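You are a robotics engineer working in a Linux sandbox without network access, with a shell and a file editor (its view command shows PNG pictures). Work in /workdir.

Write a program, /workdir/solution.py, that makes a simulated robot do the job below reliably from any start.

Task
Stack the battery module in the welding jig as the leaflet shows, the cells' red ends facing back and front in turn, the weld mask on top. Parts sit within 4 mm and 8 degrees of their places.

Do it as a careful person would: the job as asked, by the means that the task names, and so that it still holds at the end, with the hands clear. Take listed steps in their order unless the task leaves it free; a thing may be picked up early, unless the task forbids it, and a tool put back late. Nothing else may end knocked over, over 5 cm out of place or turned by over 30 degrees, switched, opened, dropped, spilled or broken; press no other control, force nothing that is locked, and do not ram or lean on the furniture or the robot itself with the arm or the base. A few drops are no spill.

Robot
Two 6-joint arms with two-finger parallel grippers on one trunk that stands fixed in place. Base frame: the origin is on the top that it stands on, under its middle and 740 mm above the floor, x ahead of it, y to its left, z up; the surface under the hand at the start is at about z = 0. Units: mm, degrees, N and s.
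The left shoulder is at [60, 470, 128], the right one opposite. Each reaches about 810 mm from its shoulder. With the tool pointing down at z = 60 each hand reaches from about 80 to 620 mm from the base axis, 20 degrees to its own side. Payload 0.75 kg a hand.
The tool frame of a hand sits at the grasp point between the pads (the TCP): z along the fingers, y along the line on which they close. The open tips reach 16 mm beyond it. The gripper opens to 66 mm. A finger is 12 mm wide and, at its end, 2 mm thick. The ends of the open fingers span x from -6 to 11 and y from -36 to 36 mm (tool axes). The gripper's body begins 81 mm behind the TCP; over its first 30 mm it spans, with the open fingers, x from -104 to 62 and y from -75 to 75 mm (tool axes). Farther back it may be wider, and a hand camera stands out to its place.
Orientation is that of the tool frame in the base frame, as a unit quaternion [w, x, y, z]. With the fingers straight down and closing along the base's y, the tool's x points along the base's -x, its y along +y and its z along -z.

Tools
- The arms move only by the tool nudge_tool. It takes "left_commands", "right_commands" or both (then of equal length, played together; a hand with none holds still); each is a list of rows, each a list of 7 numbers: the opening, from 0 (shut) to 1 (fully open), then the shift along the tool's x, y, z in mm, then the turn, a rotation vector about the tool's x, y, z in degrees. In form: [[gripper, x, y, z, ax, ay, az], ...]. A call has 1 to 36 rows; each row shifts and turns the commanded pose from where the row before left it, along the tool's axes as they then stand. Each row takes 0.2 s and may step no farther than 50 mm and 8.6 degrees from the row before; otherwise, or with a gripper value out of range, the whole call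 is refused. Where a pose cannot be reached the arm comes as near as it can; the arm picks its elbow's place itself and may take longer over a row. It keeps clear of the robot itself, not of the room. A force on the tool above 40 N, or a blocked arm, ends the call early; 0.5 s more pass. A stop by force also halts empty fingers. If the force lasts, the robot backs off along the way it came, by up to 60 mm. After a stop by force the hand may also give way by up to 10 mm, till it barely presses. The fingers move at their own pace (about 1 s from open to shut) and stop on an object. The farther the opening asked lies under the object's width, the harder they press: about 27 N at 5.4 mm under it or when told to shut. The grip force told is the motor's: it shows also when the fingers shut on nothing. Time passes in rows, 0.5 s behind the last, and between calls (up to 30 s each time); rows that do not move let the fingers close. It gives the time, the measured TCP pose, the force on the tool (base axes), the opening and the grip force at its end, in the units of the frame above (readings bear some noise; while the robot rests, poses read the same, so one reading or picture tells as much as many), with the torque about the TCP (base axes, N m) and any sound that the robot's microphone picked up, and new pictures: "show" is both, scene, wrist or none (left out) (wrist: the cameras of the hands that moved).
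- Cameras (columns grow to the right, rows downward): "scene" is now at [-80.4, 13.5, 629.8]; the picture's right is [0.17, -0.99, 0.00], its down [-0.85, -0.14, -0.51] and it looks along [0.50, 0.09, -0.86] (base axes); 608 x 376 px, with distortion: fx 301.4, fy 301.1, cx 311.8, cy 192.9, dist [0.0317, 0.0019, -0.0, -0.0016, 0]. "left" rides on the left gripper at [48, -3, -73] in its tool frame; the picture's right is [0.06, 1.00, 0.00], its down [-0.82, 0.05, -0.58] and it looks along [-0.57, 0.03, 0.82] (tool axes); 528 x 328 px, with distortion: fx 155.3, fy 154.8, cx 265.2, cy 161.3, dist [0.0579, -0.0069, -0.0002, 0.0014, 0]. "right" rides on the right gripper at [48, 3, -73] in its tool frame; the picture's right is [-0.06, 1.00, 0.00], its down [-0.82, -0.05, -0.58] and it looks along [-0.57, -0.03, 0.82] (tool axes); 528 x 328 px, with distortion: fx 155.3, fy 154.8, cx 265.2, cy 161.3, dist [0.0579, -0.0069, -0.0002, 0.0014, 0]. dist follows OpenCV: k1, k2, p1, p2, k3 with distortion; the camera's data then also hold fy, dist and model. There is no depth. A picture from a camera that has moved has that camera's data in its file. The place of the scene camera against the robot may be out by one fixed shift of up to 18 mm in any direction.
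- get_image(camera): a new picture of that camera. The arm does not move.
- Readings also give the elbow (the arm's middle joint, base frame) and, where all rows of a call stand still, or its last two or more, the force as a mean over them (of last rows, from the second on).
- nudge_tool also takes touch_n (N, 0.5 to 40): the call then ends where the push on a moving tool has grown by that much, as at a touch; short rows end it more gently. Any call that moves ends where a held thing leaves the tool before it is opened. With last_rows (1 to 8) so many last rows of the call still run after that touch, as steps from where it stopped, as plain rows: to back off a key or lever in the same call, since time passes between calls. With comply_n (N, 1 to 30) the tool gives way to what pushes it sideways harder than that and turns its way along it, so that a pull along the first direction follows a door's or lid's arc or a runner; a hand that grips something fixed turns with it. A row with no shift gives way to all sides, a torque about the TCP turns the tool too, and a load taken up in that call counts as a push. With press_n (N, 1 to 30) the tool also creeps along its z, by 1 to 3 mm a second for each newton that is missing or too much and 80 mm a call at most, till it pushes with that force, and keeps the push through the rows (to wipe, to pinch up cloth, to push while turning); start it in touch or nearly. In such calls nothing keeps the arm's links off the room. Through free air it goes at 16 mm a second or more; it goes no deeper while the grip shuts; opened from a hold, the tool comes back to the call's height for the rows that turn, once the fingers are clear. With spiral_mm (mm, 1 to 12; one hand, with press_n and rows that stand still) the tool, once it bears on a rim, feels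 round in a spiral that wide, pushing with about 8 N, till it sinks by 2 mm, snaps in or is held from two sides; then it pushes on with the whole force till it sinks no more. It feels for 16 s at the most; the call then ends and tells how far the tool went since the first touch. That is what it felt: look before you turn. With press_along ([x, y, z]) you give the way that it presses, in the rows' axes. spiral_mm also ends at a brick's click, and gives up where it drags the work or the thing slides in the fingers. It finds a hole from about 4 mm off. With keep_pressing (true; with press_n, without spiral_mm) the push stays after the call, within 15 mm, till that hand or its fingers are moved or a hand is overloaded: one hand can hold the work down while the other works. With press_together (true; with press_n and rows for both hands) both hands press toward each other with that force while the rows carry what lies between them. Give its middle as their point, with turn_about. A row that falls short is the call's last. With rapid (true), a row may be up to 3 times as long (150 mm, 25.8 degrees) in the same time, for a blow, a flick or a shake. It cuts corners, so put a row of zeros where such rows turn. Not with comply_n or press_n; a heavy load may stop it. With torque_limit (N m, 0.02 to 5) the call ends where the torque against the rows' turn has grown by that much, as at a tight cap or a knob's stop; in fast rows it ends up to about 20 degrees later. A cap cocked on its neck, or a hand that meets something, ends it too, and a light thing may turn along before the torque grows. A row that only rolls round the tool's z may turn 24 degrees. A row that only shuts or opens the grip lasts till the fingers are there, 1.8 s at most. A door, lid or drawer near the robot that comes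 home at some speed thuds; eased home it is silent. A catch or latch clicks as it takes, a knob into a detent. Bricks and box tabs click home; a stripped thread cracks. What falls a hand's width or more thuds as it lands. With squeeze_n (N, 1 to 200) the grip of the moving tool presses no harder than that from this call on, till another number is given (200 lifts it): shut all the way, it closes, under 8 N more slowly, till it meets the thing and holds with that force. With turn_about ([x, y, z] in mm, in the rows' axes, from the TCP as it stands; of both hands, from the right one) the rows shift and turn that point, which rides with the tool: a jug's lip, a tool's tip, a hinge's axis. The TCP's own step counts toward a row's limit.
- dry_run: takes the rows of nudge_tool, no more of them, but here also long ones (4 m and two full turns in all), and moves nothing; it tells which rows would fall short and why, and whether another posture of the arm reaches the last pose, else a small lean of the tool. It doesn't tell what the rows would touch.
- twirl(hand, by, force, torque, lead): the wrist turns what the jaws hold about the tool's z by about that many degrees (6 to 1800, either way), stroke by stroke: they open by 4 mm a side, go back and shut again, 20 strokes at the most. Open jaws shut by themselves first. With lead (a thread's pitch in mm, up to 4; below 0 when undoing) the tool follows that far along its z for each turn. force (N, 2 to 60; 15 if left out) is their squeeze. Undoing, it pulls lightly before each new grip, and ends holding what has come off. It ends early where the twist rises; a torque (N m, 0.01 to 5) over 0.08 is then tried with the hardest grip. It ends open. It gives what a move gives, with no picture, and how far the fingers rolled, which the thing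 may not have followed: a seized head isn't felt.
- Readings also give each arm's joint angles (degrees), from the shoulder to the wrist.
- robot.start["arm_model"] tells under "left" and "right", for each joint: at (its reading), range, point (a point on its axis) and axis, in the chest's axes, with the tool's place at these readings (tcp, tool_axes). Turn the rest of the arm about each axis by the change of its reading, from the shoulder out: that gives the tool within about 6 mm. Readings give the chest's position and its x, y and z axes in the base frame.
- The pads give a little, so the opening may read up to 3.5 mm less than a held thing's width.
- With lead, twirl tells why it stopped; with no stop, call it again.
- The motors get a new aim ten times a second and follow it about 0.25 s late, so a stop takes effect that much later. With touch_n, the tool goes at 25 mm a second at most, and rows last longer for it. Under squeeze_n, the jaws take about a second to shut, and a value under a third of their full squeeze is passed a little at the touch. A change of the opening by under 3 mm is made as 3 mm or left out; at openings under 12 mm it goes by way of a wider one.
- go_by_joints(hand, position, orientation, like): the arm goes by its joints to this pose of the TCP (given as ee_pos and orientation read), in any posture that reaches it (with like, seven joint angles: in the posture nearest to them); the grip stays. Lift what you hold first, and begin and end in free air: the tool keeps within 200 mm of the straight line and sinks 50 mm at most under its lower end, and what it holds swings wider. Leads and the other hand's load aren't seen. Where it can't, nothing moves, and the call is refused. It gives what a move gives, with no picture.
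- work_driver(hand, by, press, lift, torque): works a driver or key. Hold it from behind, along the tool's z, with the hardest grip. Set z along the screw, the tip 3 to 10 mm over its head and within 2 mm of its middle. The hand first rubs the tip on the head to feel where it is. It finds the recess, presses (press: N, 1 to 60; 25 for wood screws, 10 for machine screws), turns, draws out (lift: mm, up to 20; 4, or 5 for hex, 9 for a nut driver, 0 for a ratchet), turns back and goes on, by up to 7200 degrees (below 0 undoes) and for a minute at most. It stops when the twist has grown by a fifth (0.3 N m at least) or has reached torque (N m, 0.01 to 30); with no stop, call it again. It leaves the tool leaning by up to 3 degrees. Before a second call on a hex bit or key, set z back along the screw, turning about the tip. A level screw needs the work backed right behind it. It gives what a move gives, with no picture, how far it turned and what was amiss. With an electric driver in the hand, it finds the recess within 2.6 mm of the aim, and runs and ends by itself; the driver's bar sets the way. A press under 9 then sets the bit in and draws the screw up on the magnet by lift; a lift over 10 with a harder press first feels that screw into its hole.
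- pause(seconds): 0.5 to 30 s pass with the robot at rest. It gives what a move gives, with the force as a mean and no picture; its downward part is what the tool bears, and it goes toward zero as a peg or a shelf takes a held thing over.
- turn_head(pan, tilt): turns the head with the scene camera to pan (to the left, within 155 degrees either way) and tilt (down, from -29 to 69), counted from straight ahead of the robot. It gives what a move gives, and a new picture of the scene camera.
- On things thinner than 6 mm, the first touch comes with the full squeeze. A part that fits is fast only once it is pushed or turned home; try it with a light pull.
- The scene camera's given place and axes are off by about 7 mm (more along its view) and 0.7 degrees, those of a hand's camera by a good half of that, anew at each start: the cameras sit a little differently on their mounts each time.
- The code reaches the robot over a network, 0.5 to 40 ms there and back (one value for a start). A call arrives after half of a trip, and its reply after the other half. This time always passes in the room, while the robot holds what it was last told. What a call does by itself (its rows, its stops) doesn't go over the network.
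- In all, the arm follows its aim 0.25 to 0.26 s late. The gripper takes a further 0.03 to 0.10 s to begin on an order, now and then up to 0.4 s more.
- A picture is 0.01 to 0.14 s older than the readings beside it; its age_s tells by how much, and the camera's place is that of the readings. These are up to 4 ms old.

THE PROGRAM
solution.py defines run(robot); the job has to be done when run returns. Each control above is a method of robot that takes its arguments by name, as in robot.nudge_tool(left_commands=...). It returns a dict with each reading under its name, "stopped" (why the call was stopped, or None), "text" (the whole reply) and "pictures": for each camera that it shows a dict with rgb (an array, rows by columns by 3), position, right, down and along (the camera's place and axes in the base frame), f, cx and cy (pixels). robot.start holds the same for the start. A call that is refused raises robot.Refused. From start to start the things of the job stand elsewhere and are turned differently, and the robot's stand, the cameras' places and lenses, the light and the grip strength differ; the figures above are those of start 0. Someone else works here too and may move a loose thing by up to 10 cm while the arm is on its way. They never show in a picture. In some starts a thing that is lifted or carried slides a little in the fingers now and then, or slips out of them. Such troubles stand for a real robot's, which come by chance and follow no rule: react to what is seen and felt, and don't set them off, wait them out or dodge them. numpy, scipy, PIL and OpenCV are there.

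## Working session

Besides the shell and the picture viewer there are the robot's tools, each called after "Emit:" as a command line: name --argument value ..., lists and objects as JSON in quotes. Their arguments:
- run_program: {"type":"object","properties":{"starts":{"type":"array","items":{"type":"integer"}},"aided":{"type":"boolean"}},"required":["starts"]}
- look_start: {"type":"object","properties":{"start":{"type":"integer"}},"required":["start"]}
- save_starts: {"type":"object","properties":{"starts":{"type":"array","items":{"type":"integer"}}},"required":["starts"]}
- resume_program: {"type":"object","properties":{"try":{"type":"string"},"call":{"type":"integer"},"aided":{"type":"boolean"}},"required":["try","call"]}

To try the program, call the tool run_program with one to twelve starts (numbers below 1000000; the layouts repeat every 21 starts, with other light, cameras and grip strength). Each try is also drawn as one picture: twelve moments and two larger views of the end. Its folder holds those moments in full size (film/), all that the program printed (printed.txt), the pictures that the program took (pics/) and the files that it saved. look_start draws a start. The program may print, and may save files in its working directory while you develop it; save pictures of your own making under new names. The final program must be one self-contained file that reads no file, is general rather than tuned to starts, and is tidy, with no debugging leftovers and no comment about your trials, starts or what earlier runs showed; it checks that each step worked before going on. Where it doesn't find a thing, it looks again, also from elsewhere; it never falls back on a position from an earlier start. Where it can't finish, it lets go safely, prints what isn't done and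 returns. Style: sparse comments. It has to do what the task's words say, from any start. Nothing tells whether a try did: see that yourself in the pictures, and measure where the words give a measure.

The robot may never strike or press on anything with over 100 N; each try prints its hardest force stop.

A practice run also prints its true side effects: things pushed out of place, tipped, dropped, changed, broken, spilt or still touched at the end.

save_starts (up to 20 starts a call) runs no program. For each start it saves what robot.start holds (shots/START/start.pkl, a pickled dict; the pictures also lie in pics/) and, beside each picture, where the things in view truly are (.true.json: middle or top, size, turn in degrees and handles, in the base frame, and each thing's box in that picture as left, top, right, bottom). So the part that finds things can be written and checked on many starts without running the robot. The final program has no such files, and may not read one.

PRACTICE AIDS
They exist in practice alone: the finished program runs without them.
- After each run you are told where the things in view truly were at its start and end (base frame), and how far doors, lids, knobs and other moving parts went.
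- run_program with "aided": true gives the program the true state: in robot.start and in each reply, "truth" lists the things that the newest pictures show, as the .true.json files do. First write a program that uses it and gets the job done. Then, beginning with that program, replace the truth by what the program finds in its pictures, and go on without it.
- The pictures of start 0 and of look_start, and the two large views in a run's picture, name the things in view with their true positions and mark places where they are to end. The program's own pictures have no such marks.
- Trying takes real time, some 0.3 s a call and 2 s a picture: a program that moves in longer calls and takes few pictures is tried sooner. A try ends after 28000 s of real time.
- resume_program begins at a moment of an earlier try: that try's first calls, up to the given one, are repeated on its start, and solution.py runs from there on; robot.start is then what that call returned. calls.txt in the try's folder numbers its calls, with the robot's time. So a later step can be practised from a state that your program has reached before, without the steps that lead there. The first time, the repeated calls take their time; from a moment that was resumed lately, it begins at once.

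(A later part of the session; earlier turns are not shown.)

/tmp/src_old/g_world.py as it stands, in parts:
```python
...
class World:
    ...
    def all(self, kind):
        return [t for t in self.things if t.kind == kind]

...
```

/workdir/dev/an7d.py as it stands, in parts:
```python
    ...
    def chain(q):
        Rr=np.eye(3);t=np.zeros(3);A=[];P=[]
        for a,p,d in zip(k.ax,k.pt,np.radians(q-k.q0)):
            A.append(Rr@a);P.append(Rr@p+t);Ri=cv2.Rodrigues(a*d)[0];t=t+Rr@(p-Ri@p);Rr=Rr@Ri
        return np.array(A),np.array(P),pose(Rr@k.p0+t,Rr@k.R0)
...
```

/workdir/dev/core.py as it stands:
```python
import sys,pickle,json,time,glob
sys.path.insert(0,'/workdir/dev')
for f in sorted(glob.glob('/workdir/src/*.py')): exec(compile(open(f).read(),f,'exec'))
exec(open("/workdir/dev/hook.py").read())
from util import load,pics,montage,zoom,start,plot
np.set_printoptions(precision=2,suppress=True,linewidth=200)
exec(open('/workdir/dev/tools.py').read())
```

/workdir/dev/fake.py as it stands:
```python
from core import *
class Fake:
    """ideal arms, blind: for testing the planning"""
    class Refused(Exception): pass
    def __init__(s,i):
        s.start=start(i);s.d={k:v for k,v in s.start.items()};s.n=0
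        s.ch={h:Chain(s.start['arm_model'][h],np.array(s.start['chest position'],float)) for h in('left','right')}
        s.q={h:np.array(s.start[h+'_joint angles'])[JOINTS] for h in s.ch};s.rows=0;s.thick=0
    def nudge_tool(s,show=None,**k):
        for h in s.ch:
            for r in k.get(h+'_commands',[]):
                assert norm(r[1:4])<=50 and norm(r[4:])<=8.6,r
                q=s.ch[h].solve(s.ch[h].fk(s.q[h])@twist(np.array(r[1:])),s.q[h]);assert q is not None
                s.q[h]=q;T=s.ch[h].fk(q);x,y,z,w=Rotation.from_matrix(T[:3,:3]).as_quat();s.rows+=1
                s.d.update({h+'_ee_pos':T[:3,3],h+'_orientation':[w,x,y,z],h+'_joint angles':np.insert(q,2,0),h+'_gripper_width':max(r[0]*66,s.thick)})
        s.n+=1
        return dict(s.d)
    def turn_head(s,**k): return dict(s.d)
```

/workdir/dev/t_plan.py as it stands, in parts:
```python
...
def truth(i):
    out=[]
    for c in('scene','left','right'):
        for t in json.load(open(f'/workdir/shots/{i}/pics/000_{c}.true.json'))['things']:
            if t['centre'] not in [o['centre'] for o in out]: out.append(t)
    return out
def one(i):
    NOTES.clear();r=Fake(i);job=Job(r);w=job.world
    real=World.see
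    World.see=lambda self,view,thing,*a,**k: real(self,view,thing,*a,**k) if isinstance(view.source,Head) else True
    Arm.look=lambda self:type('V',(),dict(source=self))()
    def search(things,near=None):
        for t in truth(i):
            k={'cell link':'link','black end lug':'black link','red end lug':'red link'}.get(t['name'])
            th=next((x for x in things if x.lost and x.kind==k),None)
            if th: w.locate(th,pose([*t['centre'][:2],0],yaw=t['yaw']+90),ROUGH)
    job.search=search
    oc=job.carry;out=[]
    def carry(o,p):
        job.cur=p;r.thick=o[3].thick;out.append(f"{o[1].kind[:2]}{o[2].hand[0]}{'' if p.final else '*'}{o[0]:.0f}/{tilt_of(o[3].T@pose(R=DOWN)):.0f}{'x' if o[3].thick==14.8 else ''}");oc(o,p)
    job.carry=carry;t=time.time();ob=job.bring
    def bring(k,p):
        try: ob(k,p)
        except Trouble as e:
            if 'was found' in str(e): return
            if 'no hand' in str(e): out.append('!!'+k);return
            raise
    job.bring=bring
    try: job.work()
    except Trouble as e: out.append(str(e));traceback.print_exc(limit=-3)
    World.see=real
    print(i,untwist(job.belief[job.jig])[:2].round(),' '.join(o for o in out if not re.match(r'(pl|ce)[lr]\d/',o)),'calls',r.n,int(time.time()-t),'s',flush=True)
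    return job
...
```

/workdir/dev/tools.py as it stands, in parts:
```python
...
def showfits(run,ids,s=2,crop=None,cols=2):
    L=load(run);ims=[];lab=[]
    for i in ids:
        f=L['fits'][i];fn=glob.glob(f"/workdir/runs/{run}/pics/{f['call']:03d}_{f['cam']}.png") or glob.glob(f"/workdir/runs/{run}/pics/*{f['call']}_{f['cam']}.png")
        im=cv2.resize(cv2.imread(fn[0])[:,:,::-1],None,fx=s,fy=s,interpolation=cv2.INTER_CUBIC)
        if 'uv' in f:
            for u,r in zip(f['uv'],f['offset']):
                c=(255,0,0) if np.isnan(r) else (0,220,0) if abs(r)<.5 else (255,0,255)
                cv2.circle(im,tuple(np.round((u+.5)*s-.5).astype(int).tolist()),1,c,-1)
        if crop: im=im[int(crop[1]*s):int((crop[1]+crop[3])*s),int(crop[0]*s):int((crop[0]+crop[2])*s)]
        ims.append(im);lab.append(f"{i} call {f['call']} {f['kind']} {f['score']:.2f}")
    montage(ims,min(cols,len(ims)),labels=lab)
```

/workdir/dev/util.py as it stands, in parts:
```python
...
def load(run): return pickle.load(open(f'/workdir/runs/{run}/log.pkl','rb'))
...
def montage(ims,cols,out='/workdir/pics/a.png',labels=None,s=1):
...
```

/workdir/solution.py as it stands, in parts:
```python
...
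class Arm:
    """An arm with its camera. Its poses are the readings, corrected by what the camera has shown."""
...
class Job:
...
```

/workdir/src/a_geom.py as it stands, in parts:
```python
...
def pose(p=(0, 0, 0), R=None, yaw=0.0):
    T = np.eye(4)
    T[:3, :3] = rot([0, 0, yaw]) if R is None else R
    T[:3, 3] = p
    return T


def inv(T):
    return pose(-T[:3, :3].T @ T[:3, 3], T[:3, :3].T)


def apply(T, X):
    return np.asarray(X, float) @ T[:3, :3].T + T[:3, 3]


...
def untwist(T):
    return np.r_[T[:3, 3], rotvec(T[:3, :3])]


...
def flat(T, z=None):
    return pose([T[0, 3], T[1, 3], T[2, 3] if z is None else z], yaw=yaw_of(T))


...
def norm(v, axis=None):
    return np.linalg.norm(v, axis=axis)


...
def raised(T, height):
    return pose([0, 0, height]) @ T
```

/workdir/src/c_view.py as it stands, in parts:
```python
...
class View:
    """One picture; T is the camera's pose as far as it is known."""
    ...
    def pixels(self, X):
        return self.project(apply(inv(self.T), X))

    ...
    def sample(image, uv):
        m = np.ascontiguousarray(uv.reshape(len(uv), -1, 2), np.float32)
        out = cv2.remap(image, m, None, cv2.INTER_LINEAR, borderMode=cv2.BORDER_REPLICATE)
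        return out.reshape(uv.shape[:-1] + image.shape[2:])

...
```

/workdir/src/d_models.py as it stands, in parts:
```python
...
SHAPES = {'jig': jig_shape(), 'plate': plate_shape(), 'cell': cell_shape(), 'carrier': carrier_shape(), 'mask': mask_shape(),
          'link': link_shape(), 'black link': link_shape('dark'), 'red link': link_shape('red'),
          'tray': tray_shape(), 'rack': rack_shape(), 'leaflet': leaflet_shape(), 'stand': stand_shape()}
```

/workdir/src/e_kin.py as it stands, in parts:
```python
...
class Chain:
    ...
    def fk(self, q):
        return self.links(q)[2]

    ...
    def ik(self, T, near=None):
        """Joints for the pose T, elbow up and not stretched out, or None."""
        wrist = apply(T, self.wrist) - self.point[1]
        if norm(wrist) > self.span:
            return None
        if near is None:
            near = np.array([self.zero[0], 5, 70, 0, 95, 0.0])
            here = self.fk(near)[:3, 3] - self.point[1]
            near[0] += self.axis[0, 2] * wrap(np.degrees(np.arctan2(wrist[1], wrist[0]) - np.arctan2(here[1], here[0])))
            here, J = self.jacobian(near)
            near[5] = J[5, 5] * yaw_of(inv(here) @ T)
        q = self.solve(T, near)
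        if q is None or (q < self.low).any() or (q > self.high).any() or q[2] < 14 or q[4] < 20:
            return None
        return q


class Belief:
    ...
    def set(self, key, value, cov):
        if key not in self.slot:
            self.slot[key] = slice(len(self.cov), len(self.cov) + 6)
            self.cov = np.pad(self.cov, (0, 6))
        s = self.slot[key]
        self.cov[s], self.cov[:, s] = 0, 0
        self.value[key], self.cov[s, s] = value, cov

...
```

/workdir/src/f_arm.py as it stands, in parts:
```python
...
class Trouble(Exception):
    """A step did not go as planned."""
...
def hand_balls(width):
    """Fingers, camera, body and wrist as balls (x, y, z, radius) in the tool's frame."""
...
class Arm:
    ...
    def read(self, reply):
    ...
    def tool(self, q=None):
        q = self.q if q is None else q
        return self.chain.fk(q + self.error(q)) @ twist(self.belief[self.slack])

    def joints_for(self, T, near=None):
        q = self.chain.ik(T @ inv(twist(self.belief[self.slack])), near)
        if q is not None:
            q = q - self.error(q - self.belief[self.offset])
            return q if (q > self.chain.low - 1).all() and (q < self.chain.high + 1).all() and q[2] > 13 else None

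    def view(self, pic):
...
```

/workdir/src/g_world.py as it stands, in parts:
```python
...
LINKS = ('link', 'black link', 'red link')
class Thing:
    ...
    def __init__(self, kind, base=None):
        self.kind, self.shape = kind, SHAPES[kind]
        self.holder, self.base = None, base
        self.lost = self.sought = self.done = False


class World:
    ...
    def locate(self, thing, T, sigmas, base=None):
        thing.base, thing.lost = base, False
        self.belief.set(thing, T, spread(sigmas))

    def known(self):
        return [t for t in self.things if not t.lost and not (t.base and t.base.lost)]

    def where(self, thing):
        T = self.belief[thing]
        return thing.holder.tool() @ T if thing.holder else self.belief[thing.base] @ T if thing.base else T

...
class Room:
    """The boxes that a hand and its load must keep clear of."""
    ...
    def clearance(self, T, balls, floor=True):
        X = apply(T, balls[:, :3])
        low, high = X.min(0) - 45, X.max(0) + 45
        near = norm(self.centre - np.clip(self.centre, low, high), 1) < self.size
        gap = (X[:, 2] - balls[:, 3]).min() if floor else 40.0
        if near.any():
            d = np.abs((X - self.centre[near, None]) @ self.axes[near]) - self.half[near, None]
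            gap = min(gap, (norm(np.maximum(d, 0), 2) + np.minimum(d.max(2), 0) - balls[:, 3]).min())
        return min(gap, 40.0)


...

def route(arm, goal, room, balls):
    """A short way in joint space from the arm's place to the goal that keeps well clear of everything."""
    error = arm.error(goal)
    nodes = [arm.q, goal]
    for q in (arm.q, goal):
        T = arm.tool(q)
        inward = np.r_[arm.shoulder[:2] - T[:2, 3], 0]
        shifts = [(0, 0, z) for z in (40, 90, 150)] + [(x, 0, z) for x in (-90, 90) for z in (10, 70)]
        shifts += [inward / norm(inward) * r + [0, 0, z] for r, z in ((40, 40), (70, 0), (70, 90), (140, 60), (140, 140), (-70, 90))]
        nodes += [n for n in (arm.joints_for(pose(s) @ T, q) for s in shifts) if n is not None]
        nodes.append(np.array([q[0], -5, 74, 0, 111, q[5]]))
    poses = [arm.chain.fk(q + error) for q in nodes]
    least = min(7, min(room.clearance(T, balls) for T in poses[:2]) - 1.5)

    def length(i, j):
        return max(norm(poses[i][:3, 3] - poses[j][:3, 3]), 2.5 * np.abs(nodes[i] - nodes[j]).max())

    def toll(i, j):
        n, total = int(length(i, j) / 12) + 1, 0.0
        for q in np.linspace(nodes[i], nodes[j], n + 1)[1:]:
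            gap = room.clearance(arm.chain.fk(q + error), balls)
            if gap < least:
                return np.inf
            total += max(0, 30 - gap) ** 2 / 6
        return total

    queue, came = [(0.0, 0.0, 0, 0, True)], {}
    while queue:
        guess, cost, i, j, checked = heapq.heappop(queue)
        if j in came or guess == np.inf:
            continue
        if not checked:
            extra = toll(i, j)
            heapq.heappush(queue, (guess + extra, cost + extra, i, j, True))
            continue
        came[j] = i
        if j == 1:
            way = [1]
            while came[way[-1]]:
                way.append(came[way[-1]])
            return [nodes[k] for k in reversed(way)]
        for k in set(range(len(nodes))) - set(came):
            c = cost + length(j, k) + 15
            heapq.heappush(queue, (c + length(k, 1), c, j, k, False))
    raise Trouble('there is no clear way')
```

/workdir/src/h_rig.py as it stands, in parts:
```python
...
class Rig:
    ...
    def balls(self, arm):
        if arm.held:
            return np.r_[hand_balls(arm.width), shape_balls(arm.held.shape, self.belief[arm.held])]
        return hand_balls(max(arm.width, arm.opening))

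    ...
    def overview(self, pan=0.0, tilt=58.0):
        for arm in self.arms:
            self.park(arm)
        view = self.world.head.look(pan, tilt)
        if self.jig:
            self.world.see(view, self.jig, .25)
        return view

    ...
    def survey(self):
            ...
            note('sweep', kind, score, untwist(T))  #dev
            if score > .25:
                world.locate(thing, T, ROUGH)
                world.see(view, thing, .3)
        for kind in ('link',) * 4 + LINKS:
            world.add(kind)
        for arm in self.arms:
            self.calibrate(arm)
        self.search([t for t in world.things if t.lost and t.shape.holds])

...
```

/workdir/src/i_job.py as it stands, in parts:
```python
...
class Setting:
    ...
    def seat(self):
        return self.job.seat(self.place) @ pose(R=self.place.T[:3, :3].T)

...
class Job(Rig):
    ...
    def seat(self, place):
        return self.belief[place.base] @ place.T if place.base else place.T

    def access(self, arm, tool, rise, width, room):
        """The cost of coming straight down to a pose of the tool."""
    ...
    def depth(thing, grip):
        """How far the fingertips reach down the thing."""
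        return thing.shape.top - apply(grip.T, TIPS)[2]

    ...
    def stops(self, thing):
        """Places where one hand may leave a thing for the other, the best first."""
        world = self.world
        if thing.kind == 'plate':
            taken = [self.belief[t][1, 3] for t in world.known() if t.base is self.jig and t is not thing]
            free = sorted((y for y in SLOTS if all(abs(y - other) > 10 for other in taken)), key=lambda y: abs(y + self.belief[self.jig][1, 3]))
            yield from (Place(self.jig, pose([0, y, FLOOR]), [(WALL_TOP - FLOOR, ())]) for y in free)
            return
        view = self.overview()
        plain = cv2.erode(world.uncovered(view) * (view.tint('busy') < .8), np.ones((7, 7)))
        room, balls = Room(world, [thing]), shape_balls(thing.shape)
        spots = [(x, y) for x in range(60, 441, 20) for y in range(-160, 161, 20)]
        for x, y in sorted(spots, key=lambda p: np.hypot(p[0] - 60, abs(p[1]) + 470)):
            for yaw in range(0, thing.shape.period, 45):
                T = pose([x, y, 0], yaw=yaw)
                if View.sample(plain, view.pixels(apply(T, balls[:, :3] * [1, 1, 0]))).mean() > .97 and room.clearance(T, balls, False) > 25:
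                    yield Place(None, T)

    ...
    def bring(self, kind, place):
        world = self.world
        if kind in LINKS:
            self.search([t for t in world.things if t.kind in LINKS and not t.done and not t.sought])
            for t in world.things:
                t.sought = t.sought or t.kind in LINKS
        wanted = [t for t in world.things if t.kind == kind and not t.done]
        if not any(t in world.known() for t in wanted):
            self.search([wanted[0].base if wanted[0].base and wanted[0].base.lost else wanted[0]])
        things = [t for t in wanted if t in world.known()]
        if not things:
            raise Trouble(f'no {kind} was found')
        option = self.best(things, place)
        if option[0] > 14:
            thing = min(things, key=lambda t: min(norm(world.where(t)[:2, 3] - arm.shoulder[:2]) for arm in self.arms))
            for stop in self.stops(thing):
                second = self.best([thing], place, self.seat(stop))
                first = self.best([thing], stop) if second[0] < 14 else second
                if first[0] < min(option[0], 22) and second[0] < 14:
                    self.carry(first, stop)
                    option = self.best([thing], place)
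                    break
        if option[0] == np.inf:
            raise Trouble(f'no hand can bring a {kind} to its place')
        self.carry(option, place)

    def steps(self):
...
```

```bash
cd /workdir/dev && sed -i 's/^def one(i):/import core\ncore.checkpoint=lambda job:None\ndef one(i):/' t_plan.py && (timeout 550 python t_plan.py 0 1 2 3 4 5 6 7 8 9 > /tmp/p1.txt 2>&1 & timeout 550 python t_plan.py 13 10 11 12 14 15 16 17 18 19 > /tmp/p2.txt 2>&1; wait; cat /tmp/p1.txt /tmp/p2.txt | grep -v '^ ' | cut -c1-260)
```

```text
0 [250.  85.] plr*4/0 plr*4/0 plr*4/0 car6/20 lil9/10 lil10/30 lir6/0 lil*15/30x lil6/0 !!link mal3/10 calls 736 82 s
Traceback (most recent call last):
core.Trouble: there is no clear way
1 [207. -80.] there is no clear way calls 123 13 s
2 [195. -20.] !!cell car5/0 lir6/0 lir7/0 lir8/0 !!link !!link mal2/0 calls 488 39 s
3 [249.   9.] plr*4/0 !!cell car5/0 lir8/30 lir6/0 lir8/0 lir*13/30x lir6/0 lir*13/30x lir6/0 mal2/0 calls 666 38 s
Traceback (most recent call last):
core.Trouble: there is no clear way
4 [248. -35.] cel*5/10 there is no clear way calls 257 17 s
5 [253.  16.] plr*4/0 car5/0 lil6/0 lir8/0 lir8/0 lil8/0 lil8/0 mal2/0 calls 665 35 s
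6 [248.  -9.] !!cell car5/0 lir7/20 lir8/10 lir8/0 !!link !!link mal2/0 calls 525 40 s
7 [243.  76.] plr*4/0 plr*4/0 plr*5/0 car6/10 lil8/0 lir8/30 lir7/10 lil9/0 lil9/0 !!mask calls 733 39 s
8 [252.  81.] plr*4/0 plr*4/0 plr*4/0 car6/20 lil8/0 lil8/0 lir6/0 lil*14/10x lil7/10 lil8/0 mal3/10 calls 768 43 s
9 [151.  25.] plr*3/0 car6/0 lil8/10 lir5/0 lir6/0 lir6/0 lil8/10 !!mask calls 574 40 s
13 [261.  72.] plr*3/0 plr*3/0 plr*4/0 !!carrier lil7/0 lil8/0 lir7/0 lir*9/30 lil6/0 lil7/0 mal2/0 calls 757 49 s
Traceback (most recent call last):
core.Trouble: there is no clear way
10 [243. -31.] cel*5/10 there is no clear way calls 250 18 s
Traceback (most recent call last):
core.Trouble: there is no clear way
11 [255. -26.] cel*5/10 there is no clear way calls 236 24 s
12 [253. -21.] cel*5/0 cer12/18 car5/0 lir6/10 lir7/0 lir8/0 lir12/30 lir6/0 !!mask calls 602 34 s
Traceback (most recent call last):
core.Trouble: there is no clear way
14 [236. -19.] cel*10/18 there is no clear way calls 328 26 s
Traceback (most recent call last):
core.Trouble: there is no clear way
15 [260. -21.] cel*11/18 there is no clear way calls 383 21 s
16 [238.  16.] plr*4/0 car5/0 lil9/0 lir5/0 lir9/10 lil*11/20x lir6/0 lir10/20 mal2/0 calls 676 42 s
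Traceback (most recent call last):
core.Trouble: there is no clear way
17 [237. -16.] cel*10/18 there is no clear way calls 333 23 s
Traceback (most recent call last):
core.Trouble: there is no clear way
18 [155. -27.] !!cell car5/0 lir4/0 lir6/0 lir7/0 !!link !!link mal2/0 there is no clear way calls 425 38 s
Traceback (most recent call last):
core.Trouble: there is no clear way
19 [265. -29.] cel*9/18 there is no clear way calls 240 14 s
```

```bash
cd /workdir/dev && cat > t_dbg.py <<'EOF'
from t_plan import *
orig=core.route
def route(arm,goal,room,balls):
    try: return orig(arm,goal,room,balls)
    except Trouble:
        print('held',arm.held and arm.held.kind,arm.hand,'q',arm.q,'goal',goal)
        for q in (arm.q,goal):
            T=arm.tool(q);print(' pos',T[:3,3],'clear',room.clearance(T,balls),[ (arm.joints_for(raised(T,h),q) is not None, round(room.clearance(raised(T,h),balls))) for h in (20,40,60,90,120,150)])
        raise
core.route=route
for i in map(int,sys.argv[1:]): one(i)
EOF
timeout 500 python t_dbg.py 1 4 14 19 2>&1 | grep -v '^  ' | cut -c1-220
```

```text
Traceback (most recent call last):
core.Trouble: there is no clear way
held cell left q [ 41.35  -8.29 113.76   0.17  73.24 -47.88] goal [ 72.82  32.89  38.39   0.03 108.59 -16.84]
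 pos [291.75 265.26 153.64] clear 26.964532273180993 [(True, 31), (True, 31), (True, 31), (True, 40), (True, 40), (True, 40)]
 pos [206.82  -5.29 244.01] clear 15.749398890699506 [(True, 16), (False, 24), (False, 40), (False, 40), (False, 40), (False, 40)]
1 [207. -80.] there is no clear way calls 123 12 s
Traceback (most recent call last):
core.Trouble: there is no clear way
held cell left q [ 44.68   2.53 101.77   8.79  69.53 -59.77] goal [89.99 47.23 36.21 -0.   86.55 -0.04]
 pos [313.89 178.79 154.5 ] clear 26.4924794809709 [(True, 40), (True, 40), (True, 40), (True, 40), (True, 40), (True, 40)]
 pos [  60.   -123.26  125.5 ] clear 10.590308094487455 [(True, 11), (False, 11), (False, 11), (False, 11), (False, 11), (False, 11)]
4 [248. -35.] cel*5/10 there is no clear way calls 257 16 s
Traceback (most recent call last):
core.Trouble: there is no clear way
held cell left q [ 23.65   0.02 106.06  17.98  67.18 -74.16] goal [85.99 53.36 25.67  1.25 82.95 -4.01]
 pos [379.71 268.3  155.06] clear 26.33171917035756 [(True, 40), (True, 40), (True, 40), (True, 40), (True, 40), (True, 40)]
 pos [ 100.   -160.95  126.31] clear 17.998919148595405 [(False, 35), (False, 35), (False, 35), (False, 35), (False, 35), (False, 35)]
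14 [236. -19.] cel*10/18 there is no clear way calls 328 30 s
Traceback (most recent call last):
core.Trouble: there is no clear way
held cell left q [ 34.86   2.4  103.1   17.38  66.23 -69.16] goal [89.99 52.39 27.55  0.01 82.03 -0.06]
 pos [350.4  201.23 155.31] clear 26.557418653848643 [(True, 40), (True, 40), (True, 40), (True, 40), (True, 40), (True, 40)]
 pos [  60.   -160.98  126.31] clear 17.999111558177276 [(False, 21), (False, 21), (False, 21), (False, 21), (False, 21), (False, 21)]
19 [265. -29.] cel*9/18 there is no clear way calls 240 15 s
```

```bash
cd /workdir && cat > dev/ed.py <<'EOF'
def sub(f,a,b,n=1):
    f='/workdir/src/'+f if '/' not in f else f
    s=open(f).read(); assert a in s,(f,a); open(f,'w').write(s.replace(a,b) if n==0 else s.replace(a,b,n))
def cut(f,a,b,new=''):
    f='/workdir/src/'+f if '/' not in f else f
    s=open(f).read(); i=s.index(a); j=s.index(b,i) if b else len(s); open(f,'w').write(s[:i]+new+s[j:])
EOF
cd dev && python - <<'EOF'
from ed import *
cut('i_job.py',"        view = self.overview()\n        plain","        room, balls = Room(world, [thing])")
sub('i_job.py',"if View.sample(plain, view.pixels(apply(T, balls[:, :3] * [1, 1, 0]))).mean() > .97 and room.clearance(T, balls, False) > 25:","if room.clearance(T, balls, floor=False) > 25:")
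cut('i_job.py',"        if kind in LINKS:\n            self.search","        wanted =")
sub('g_world.py',"self.lost = self.sought = self.done","self.lost = self.done")
sub('h_rig.py',"self.search([t for t in world.things if t.lost and t.shape.holds])","self.search([t for t in world.things if t.lost])")
cut('g_world.py',"    nodes = [arm.q, goal]\n","    def length(",'''    nodes, scatter = [arm.q, goal], np.random.default_rng(0).normal(size=(40, 6)) * [12, 12, 16, 0, 12, 0]
    for q in (arm.q, goal):
        T = arm.tool(q)
        inward = np.r_[arm.shoulder[:2] - T[:2, 3], 0]
        shifts = [(0, 0, z) for z in (40, 90, 150)] + [(x, 0, z) for x in (-90, 90) for z in (10, 70)]
        shifts += [inward / norm(inward) * r + [0, 0, z] for r, z in ((40, 40), (70, 0), (70, 90), (140, 60), (140, 140), (-70, 90))]
        nodes += [n for n in (arm.joints_for(pose(s) @ T, q) for s in shifts) if n is not None]
        nodes += [n for n in (np.array([q[0], -5, 74, 0, 111, q[5]]), *(q + scatter))
                  if arm.chain.allows(n) and room.clearance(arm.chain.fk(n + error), balls) > 25]
    poses = [arm.chain.fk(q + error) for q in nodes]
    least = min(7, min(room.clearance(T, balls) for T in poses[:2]) - 1.5)

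''')
sub('e_kin.py','''        if q is None or (q < self.low).any() or (q > self.high).any() or q[2] < 14 or q[4] < 20:
            return None
        return q
''','''        return q if q is not None and self.allows(q) else None

    def allows(self, q):
        return (q > self.low).all() and (q < self.high).all() and q[2] > 14 and q[4] > 20
''')
EOF
cat > pall.sh <<'EOF'
cd /workdir/dev; export OMP_NUM_THREADS=1 OPENBLAS_NUM_THREADS=1
(timeout 560 python t_plan.py $1 > /tmp/p1.txt 2>&1 & timeout 560 python t_plan.py $2 > /tmp/p2.txt 2>&1; wait; cat /tmp/p1.txt /tmp/p2.txt | grep -v '^ ' | grep -v Trace| cut -c1-260)
EOF
bash pall.sh "0 1 2 3 4 5 6 7 8 9" "10 11 12 13 14 15 16 17 18 19"
```

```text
0 [249.  86.] plr*4/0 plr*4/0 plr*4/0 car6/20 lil9/10 lil10/30 lir6/0 lir*15/20x lil9/10 !!link mal3/10 calls 726 365 s
10 [242. -31.] cel*4/0 cel*4/0 car5/0 lir6/0 lir6/0 lir11/20 lil8/0 lil9/10 mal3/10 calls 664 75 s
```

```bash
cd /workdir/dev && export OMP_NUM_THREADS=1 OPENBLAS_NUM_THREADS=1 && timeout 500 python -m cProfile -s cumtime t_plan.py 10 2>&1 | head -42 | cut -c1-150
```

```text
10 [242. -31.] cel*4/0 cel*4/0 car5/0 lir6/0 lir6/0 lir11/20 lil8/0 lil9/10 mal3/10 calls 664 67 s
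         24793811 function calls (24744041 primitive calls) in 67.725 seconds

   Ordered by: cumulative time

   ncalls  tottime  percall  cumtime  percall filename:lineno(function)
    391/1    0.005    0.000   67.726   67.726 {built-in method builtins.exec}
        1    0.000    0.000   67.726   67.726 t_plan.py:1(<module>)
        1    0.000    0.000   67.377   67.377 t_plan.py:10(one)
        1    0.000    0.000   67.373   67.373 i_job.py:270(work)
        1    0.000    0.000   63.992   63.992 i_job.py:275(finish)
       20    0.000    0.000   63.457    3.173 t_plan.py:25(bring)
       20    0.000    0.000   63.457    3.173 i_job.py:228(bring)
       20    0.000    0.000   55.676    2.784 t_plan.py:22(carry)
       20    0.000    0.000   55.675    2.784 i_job.py:222(carry)
       58    0.004    0.000   53.100    0.916 h_rig.py:19(drive)
       49    0.000    0.000   52.396    1.069 h_rig.py:30(go)
       58    0.057    0.001   50.922    0.878 g_world.py:153(route)
     3659    0.112    0.000   45.393    0.012 g_world.py:171(toll)
    60900   11.633    0.000   45.060    0.001 g_world.py:135(clearance)
       20    0.001    0.000   44.189    2.209 i_job.py:203(put)
   860078   32.084    0.000   32.084    0.000 {method 'reduce' of 'numpy.ufunc' objects}
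   235696    0.087    0.000   21.916    0.000 {method 'max' of 'numpy.ndarray' objects}
   235696    0.050    0.000   21.829    0.000 _methods.py:41(_amax)
       20    0.001    0.000   11.480    0.574 i_job.py:171(pick)
   120993    5.101    0.000   10.176    0.000 e_kin.py:21(links)
   194774    0.135    0.000   10.146    0.000 a_geom.py:76(norm)
   194774    1.449    0.000    9.993    0.000 _linalg.py:2623(norm)
152928/137151    0.028    0.000    7.863    0.000 {built-in method builtins.min}
       24    0.000    0.000    7.770    0.324 i_job.py:134(best)
      412    0.001    0.000    7.770    0.019 i_job.py:135(<genexpr>)
      443    0.008    0.000    7.769    0.018 i_job.py:122(options)
     1762    0.031    0.000    7.662    0.004 i_job.py:103(access)
     9119    0.306    0.000    7.284    0.001 e_kin.py:45(solve)
    80316    0.075    0.000    6.803    0.000 e_kin.py:30(fk)
     5861    0.039    0.000    6.522    0.001 f_arm.py:79(joints_for)
     5861    0.025    0.000    5.278    0.001 e_kin.py:56(ik)
    33581    0.223    0.000    4.542    0.000 e_kin.py:33(jacobian)
      661    0.017    0.000    4.230    0.006 f_arm.py:109(send)
   760506    0.816    0.000    4.220    0.000 a_geom.py:12(rot)
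      601    0.021    0.000    4.101    0.007 f_arm.py:136(follow)
      246    0.028    0.000    3.470    0.014 f_arm.py:145(travel)
```

```bash
cd /workdir/dev && python - <<'EOF'
from ed import *
cut('g_world.py',"            d = np.abs((X - self.centre","        return min(gap, 40.0)",'''            axes = self.axes[near].transpose(2, 0, 1)
            local = (axes @ X.T - (axes * self.centre[near]).sum(2, keepdims=True)).astype(np.float32)
            d = np.abs(local) - self.half[near].T[:, :, None].astype(np.float32)
            gap = min(gap, (np.sqrt((np.maximum(d, 0) ** 2).sum(0)) + np.minimum(d.max(0), 0) - balls[:, 3]).min())
''')
cut('g_world.py',"def route(",None,'''def route(arm, goal, room, balls):
    """A short way in joint space from the arm's place to the goal that keeps well clear of everything."""
    error = arm.error(goal)

    def gap(q):
        return room.clearance(arm.chain.fk(q + error), balls)

    nodes, least = [arm.q, goal], min(7, gap(arm.q) - 1.5, gap(goal) - 1.5)
    for q in (arm.q, goal):
        T = arm.tool(q)
        inward = np.r_[arm.shoulder[:2] - T[:2, 3], 0]
        shifts = [(0, 0, z) for z in (40, 90, 150)] + [(x, 0, z) for x in (-90, 90) for z in (10, 70)]
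        shifts += [inward / norm(inward) * r + [0, 0, z] for r, z in ((40, 40), (70, 0), (70, 90), (140, 60), (140, 140), (-70, 90))]
        nodes += [n for n in (arm.joints_for(pose(s) @ T, q) for s in shifts) if n is not None]
        nodes.append(np.array([q[0], -5, 74, 0, 111, q[5]]))
    scatter = np.random.default_rng(0).normal(size=(30, 6)) * [12, 12, 16, 0, 12, 0]
    for more in ((), [*(arm.q + scatter), *(goal + scatter)]):
        nodes += [q for q in more if arm.chain.allows(q) and gap(q) > 25]
        way = shortest(nodes, [arm.chain.fk(q)[:3, 3] for q in nodes], gap, least)
        if way:
            return way
    raise Trouble('there is no clear way')


def shortest(nodes, places, gap, least):
    """The cheapest way from the first node to the second, with a toll on narrow gaps."""
    def length(i, j):
        return max(norm(places[i] - places[j]), 2.5 * np.abs(nodes[i] - nodes[j]).max())

    def toll(i, j):
        n, total = int(length(i, j) / 12) + 1, 0.0
        for k in sorted(range(1, n + 1), key=lambda k: (k * .618) % 1):
            room = gap(nodes[i] + (nodes[j] - nodes[i]) * k / n)
            if room < least:
                return np.inf
            total += max(0, 30 - room) ** 2 / 6
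        return total

    queue, came = [(0.0, 0.0, 0, 0, True)], {}
    while queue:
        guess, cost, i, j, checked = heapq.heappop(queue)
        if j in came or guess == np.inf:
            continue
        if not checked:
            extra = toll(i, j)
            heapq.heappush(queue, (guess + extra, cost + extra, i, j, True))
            continue
        came[j] = i
        if j == 1:
            way = [1]
            while came[way[-1]]:
                way.append(came[way[-1]])
            return [nodes[k] for k in reversed(way)]
        for k in set(range(len(nodes))) - set(came):
            c = cost + length(j, k) + 15
            heapq.heappush(queue, (c + length(k, 1), c, j, k, False))
''')
EOF
bash pall.sh "0 1 2 3 4 5 6 7 8 9" "10 11 12 13 14 15 16 17 18 19"
```

```text
0 [249.  86.] plr*4/0 plr*4/0 plr*4/0 car6/20 lil9/10 lil10/30 lir6/0 lir*15/20x lil9/10 !!link mal3/10 calls 744 151 s
1 [207. -80.] cel*4/0 cel*4/0 cel*5/0 car4/0 lir7/0 lir7/0 lir8/0 !!link !!link mal4/20 calls 568 262 s
10 [242. -31.] cel*4/0 cel*4/0 car5/0 lir6/0 lir6/0 lir11/20 lil8/0 lil9/10 mal3/10 calls 674 15 s
11 [254. -26.] cel*4/0 cel*4/0 car5/0 lir7/10 lir7/0 lir8/10 !!link !!link mal4/10 calls 594 269 s
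12 [253. -21.] cel*5/0 car5/0 lir6/10 lir7/0 lir8/0 lir12/30 lir6/0 !!mask calls 597 22 s
core.Trouble: there is no clear way
13 [260.  72.] plr*3/0 plr*3/0 plr*4/0 car*5/20 cal13/28 there is no clear way calls 524 16 s
14 [236. -19.] cel*4/0 car5/0 lir6/10 lir6/0 lir7/30 lir8/0 lir5/0 mal2/0 calls 577 18 s
15 [260. -21.] cel*5/0 car5/0 lir6/10 lir8/0 lir8/10 lir8/10 lir6/0 mal4/0 calls 668 17 s
16 [238.  16.] plr*4/0 car5/0 lil9/0 lir5/0 lir9/10 lil*12/30x lir10/30 lir10/20 mal2/0 calls 688 30 s
17 [236. -16.] cel*4/0 car5/0 lir5/10 lir7/0 lir7/0 lir8/0 lir7/0 mal2/0 calls 622 23 s
18 [155. -27.] cel*4/0 car5/0 lir4/0 lir6/0 lir7/0 lir*12/30x lil10/30 lir4/0 mal2/0 calls 593 24 s
19 [265. -29.] cel*4/0 cel*5/0 car5/0 lir7/10 lir8/0 lir8/10 lir10/20 lir6/0 mal3/10 calls 675 23 s
```

```bash
cd /workdir/dev && cat > t_why.py <<'EOF'
from t_plan import *
def full(i):
    r=Fake(i);job=Job(r);w=job.world
    real=World.see
    World.see=lambda self,view,thing,*a,**k: real(self,view,thing,*a,**k) if isinstance(view.source,Head) else True
    Arm.look=lambda self:type('V',(),dict(source=self))()
    def search(things,near=None):
        for t in truth(i):
            k={'cell link':'link','black end lug':'black link','red end lug':'red link'}.get(t['name'])
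            th=next((x for x in things if x.lost and x.kind==k),None)
            if th: w.locate(th,pose([*t['centre'][:2],0],yaw=t['yaw']+90),ROUGH)
    job.search=search;job.survey();World.see=real
    return job
def why(job,arm,tool,rise,width,room):
    q=None;g=99
    for h in (0,rise/2,rise):
        q=arm.joints_for(raised(tool,h),q)
        if q is None or q[2]<20: return None
        g=min(g,room.clearance(raised(tool,h),hand_balls(width),floor=False))
    return round(g)
if __name__=='__main__':
  for i in map(int,sys.argv[1:]):
    job=full(i);w=job.world;J=job.belief[job.jig];out=[]
    for kind,place in job.steps():
        ts=[t for t in w.known() if t.kind==kind and not t.done]
        if kind in('carrier','mask') or (kind=='link' and place.T[1,3]>60 and place.T[0,3]>0):
            for t in ts:
                room=Room(w,[t]);T=w.where(t)
                c=[min(g.cost+job.access(a,flat(T)@g.T,job.depth(t,g)+30,g.gap,room) for g in t.shape.grips) for a in job.arms]
                if min(c)>3:
                    res=[[why(job,a,flat(T)@g.T,job.depth(t,g)+30,g.gap,room) for g in t.shape.grips] for a in job.arms]
                    print(i,kind,'at',untwist(T)[[0,1,5]].round(),'rel',untwist(inv(J)@T)[[0,1,5]].round(),np.round(c),[max([x for x in r if x is not None],default=None) for r in res])
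            if kind!='link':
                t=ts[0];room=Room(w,[t])
                c=[min(g.cost+job.access(a,job.seat(place)@pose(yaw=u)@g.T,place.height+18,g.release,room) for g in t.shape.grips for u in range(0,360,t.shape.period)) for a in job.arms]
                if c[int(kind=='carrier')]>3: print(i,kind,'seat',J[:2,3].round(),np.round(c))
        if ts and kind!='link':
            w.locate(ts[0],place.T,[0]*6,job.jig);ts[0].done=True
EOF
export OMP_NUM_THREADS=1 OPENBLAS_NUM_THREADS=1; python t_why.py 0 1 2 3 4 5 6 7 8 9 > /tmp/p1.txt 2>&1 & python t_why.py 10 11 12 13 14 15 16 17 18 19 > /tmp/p2.txt 2>&1; wait; cat /tmp/p1.txt /tmp/p2.txt
```

```text
0 carrier seat [249.  86.] [3. 4.]
0 link at [319.  43. 163.] rel [ 70. -43. 163.] [ 4. inf] [6, -14]
0 link at [ 417.  -82. -130.] rel [ 167. -168. -130.] [9. 9.] [4, 4]
1 link at [ 110. -357. -112.] rel [ -99. -276. -112.] [inf inf] [None, -2]
2 link at [  65.   48. -179.] rel [-130.   67. -179.] [inf inf] [-23, -22]
3 link at [ 488. -261.  -42.] rel [ 243. -266.  -41.] [inf  8.] [None, 6]
4 link at [136. -53. 179.] rel [-112.  -17.  179.] [11.  8.] [3, 3]
6 link at [146. -80. -61.] rel [-103.  -69.  -62.] [inf inf] [0, 0]
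7 carrier seat [243.  77.] [3. 3.]
7 mask at [194. 419. 171.] rel [-42. 343. 170.] [inf inf] [-8, None]
8 carrier seat [252.  81.] [3. 4.]
8 link at [357. -31. 120.] rel [ 106. -110.  121.] [8. 4.] [10, 10]
9 mask at [ 24. 315.  79.] rel [-132.  289.   80.] [inf inf] [-1, None]
11 link at [ 336.  -30. -165.] rel [  82.   -4. -165.] [inf inf] [-1, -1]
12 link at [357. -66. -67.] rel [103. -45. -67.] [inf  5.] [-19, 13]
12 mask at [121. 333.  95.] rel [-132.  354.   95.] [inf inf] [-4, None]
13 carrier seat [260.  72.] [3. 4.]
13 link at [354. -42. 121.] rel [  92. -115.  120.] [inf  4.] [-23, 7]
14 link at [  86. -309.  -29.] rel [-152. -289.  -29.] [inf  3.] [None, 35]
16 link at [345. 131. 124.] rel [105. 116. 125.] [ 5. inf] [26, -26]
18 link at [ 448. -327.   89.] rel [ 299. -295.   90.] [inf  8.] [None, 5]
```

```bash
cd /workdir/dev && ls ../runs/014_start3/pics | head -30 | tr '\n' ' '; python - <<'EOF'
from core import *
L=load('014_start3');f=[f for f in L['fits'] if f['cam']=='scene'][-1]
c=L['calls'][f['call']-1][2]['pictures']['scene'];c['rgb']=cv2.imread(f"/workdir/runs/014_start3/pics/{f['call']:03d}_scene.png")[:,:,::-1]
v=View(c);v.T=f['C'];s=5
im=cv2.resize((255*(np.clip(v.rgb,0,255)/255)**.55).astype('uint8'),None,fx=s,fy=s,interpolation=cv2.INTER_CUBIC)
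a=np.linspace(0,6.28,60)
for y in (470,-470):
  for r,z,col in ((108,12,(255,0,0)),(70,12,(0,255,0)),(70,75,(0,255,255)),(55,150,(255,0,255))):
    for u in v.pixels(np.c_[60+r*np.cos(a),y+r*np.sin(a),a*0+z]): cv2.circle(im,tuple(np.round((u+.5)*s).astype(int).tolist()),1,col,-1)
for z in (0,45,100,200,300):
    X=np.array([[x,y,z] for x in(-32,32) for y in(-32,32)])
    for u in v.pixels(X): cv2.circle(im,tuple(np.round((u+.5)*s).astype(int).tolist()),3,(255,255,0),-1)
montage([im[120*s:376*s,0:130*s][:1100],im[120*s:376*s,240*s:370*s][:1100],im[120*s:376*s,478*s:608*s][:1100]],3,s=.65)
EOF
```

```text
000_left.json 000_left.png 000_right.json 000_right.png 000_scene.json 000_scene.png 004_scene.json 004_scene.png 007_left.json 007_left.png 009_left.json 009_left.png 012_left.json 012_left.png 014_left.json 014_left.png 017_left.json 017_left.png 021_right.json 021_right.png 023_right.json 023_right.png 026_right.json 026_right.png 029_right.json 029_right.png 031_right.json 031_right.png 034_right.json 034_right.png [ WARN:0@0.268] global loadsave.cpp:275 findDecoder imread_('/workdir/runs/014_start3/pics/003_scene.png'): can't open/read file: check file path/integrity
Traceback (most recent call last):
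  File "<stdin>", line 3, in <module>
TypeError: 'NoneType' object is not subscriptable
```

View /workdir/pics/a.png

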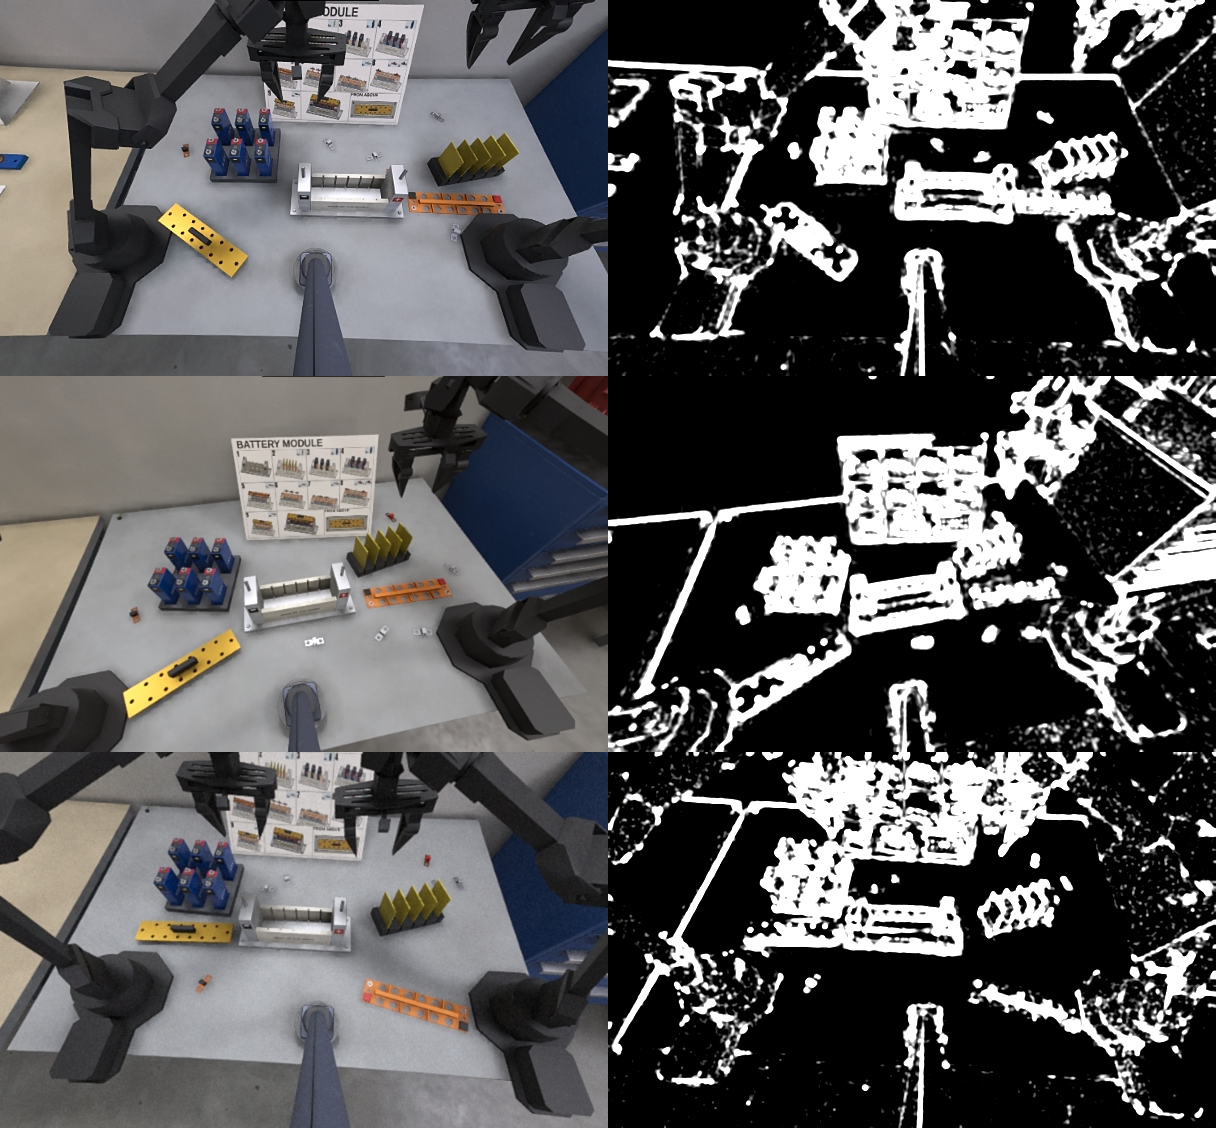

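```bash
cd /workdir/dev && head -5 ../runs/014_start3/calls.txt | cut -c1-100; cat >> tools.py <<'EOF'
def picfile(run,L,call,cam):
    if call==0: return f'/workdir/runs/{run}/pics/000_{cam}.png'
    n=sum(cam in c[2]['pictures'] for c in L['calls'][:call])
    fs=sorted(glob.glob(f'/workdir/runs/{run}/pics/*_{cam}.png'),key=lambda f:int(f.split('/')[-1].split('_')[0]))
    total=sum(cam in c[2]['pictures'] for c in L['calls'])
    return fs[len(fs)-total+n-1]
def getview(run,L,call,cam):
    c=dict((L['calls'][call-1][2] if call else L['start'])['pictures'][cam]);c['rgb']=cv2.imread(picfile(run,L,call,cam))[:,:,::-1]
    v=View(c);fs=[f for f in L['fits'] if f['call']==call and f['cam']==cam]
    if fs: v.T=fs[-1]['C'];v.hidden=np.unpackbits(fs[-1]['hidden'])[:v.h*v.w].reshape(v.h,v.w)
    return v
EOF
python - <<'EOF'
from ed import *
sub('/workdir/dev/tools.py','''fn=glob.glob(f"/workdir/runs/{run}/pics/{f['call']:03d}_{f['cam']}.png") or glob.glob(f"/workdir/runs/{run}/pics/*{f['call']}_{f['cam']}.png")''',"fn=[picfile(run,L,f['call'],f['cam'])]")
from core import *
L=load('014_start3');v=getview('014_start3',L,3,'scene');s=5
im=cv2.resize((255*(np.clip(v.rgb,0,255)/255)**.55).astype('uint8'),None,fx=s,fy=s,interpolation=cv2.INTER_CUBIC)
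a=np.linspace(0,6.28,60)
for y in (470,-470):
  for r,z,col in ((108,12,(255,0,0)),(70,12,(0,255,0)),(70,75,(0,255,255)),(55,150,(255,0,255))):
    for u in v.pixels(np.c_[60+r*np.cos(a),y+r*np.sin(a),a*0+z]): cv2.circle(im,tuple(np.round((u+.5)*s).astype(int).tolist()),2,col,-1)
for z in (0,45,100,200,300):
    X=np.array([[x,y,z] for x in(-32,32) for y in(-32,32)])
    for u in v.pixels(X): cv2.circle(im,tuple(np.round((u+.5)*s).astype(int).tolist()),3,(255,255,0),-1)
montage([im[150*s:376*s,10*s:170*s],im[150*s:376*s,230*s:390*s],im[150*s:376*s,448*s:608*s]],3,s=.5)
EOF
```

```text
1 4.1 s nudge_tool
2 7.4 s nudge_tool
3 8.5 s turn_head
4 14.2 s nudge_tool
5 14.9 s nudge_tool
```

View /workdir/pics/a.png

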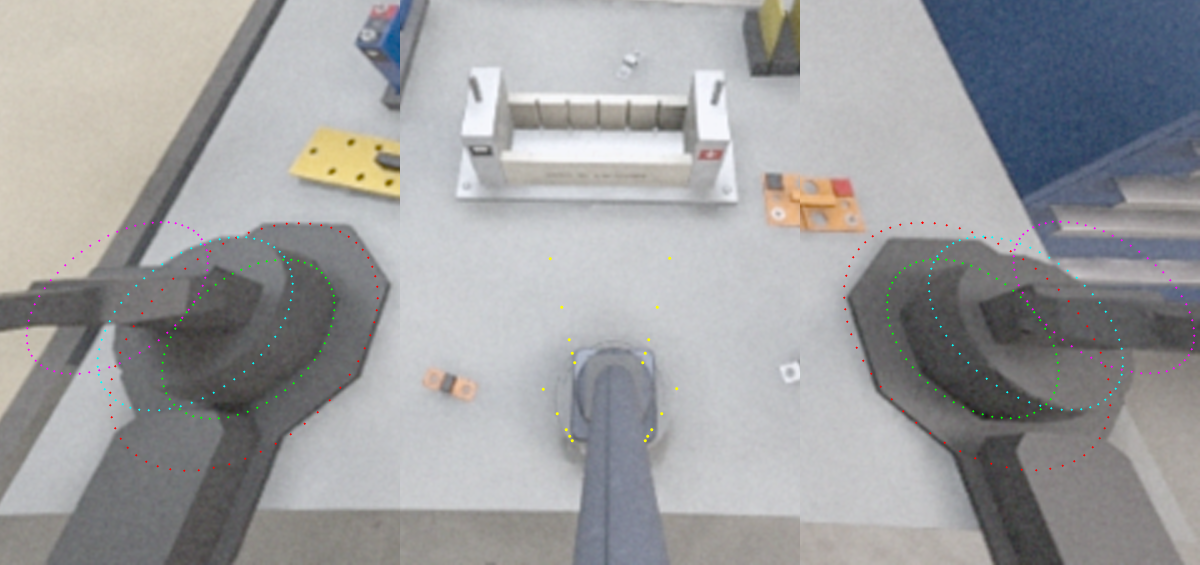

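```bash
cd /workdir/dev && ls ../runs/014_start3/film | head -3; python - <<'EOF'
from core import *
run='014_start3';L=load(run);ims=[];lab=[]
best=[]
for f in L['fits']:
    if f['cam']!='scene' and f['kind']=='jig':
        for name,P in(('pole',[0,0,80]),('base',[60,470 if f['cam']=='left' else -470,90])):
            C=apply(inv(f['C']),P);best.append((name,abs(C[0])/max(C[2],1)+2*abs(C[1]/max(C[2],1)+.3),f['call'],f['cam']))
for name in('pole','base'):
  for b in sorted([b for b in best if b[0]==name],key=lambda b:b[1])[:2]:
    v=getview(run,L,b[2],b[3]);s=2;print(b)
    im=cv2.resize((255*(np.clip(v.rgb,0,255)/255)**.6).astype('uint8'),None,fx=s,fy=s,interpolation=cv2.INTER_CUBIC)
    for box in SHAPES['stand'].corners:
        X=np.concatenate([np.linspace(box[a], box[a | bit], 25) for a in range(8) for bit in (1, 2, 4) if not a & bit])
        X=X[apply(inv(v.T),X)[:,2]>20]
        for u in v.pixels(X): cv2.circle(im,tuple(np.round((u+.5)*s).astype(int).tolist()),1,(255,0,0),-1)
    ims.append(im[:460])
montage(ims,2,s=.7)
EOF
```

```text
00_0s.png
01_8s.png
02_32s.png
('pole', np.float64(1.1859768374847408), 7, 'left')
('pole', np.float64(1.2317321168441409), 18, 'right')
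('base', np.float64(2.5226582292959554), 13, 'left')
('base', np.float64(2.6909716504920027), 24, 'right')
```

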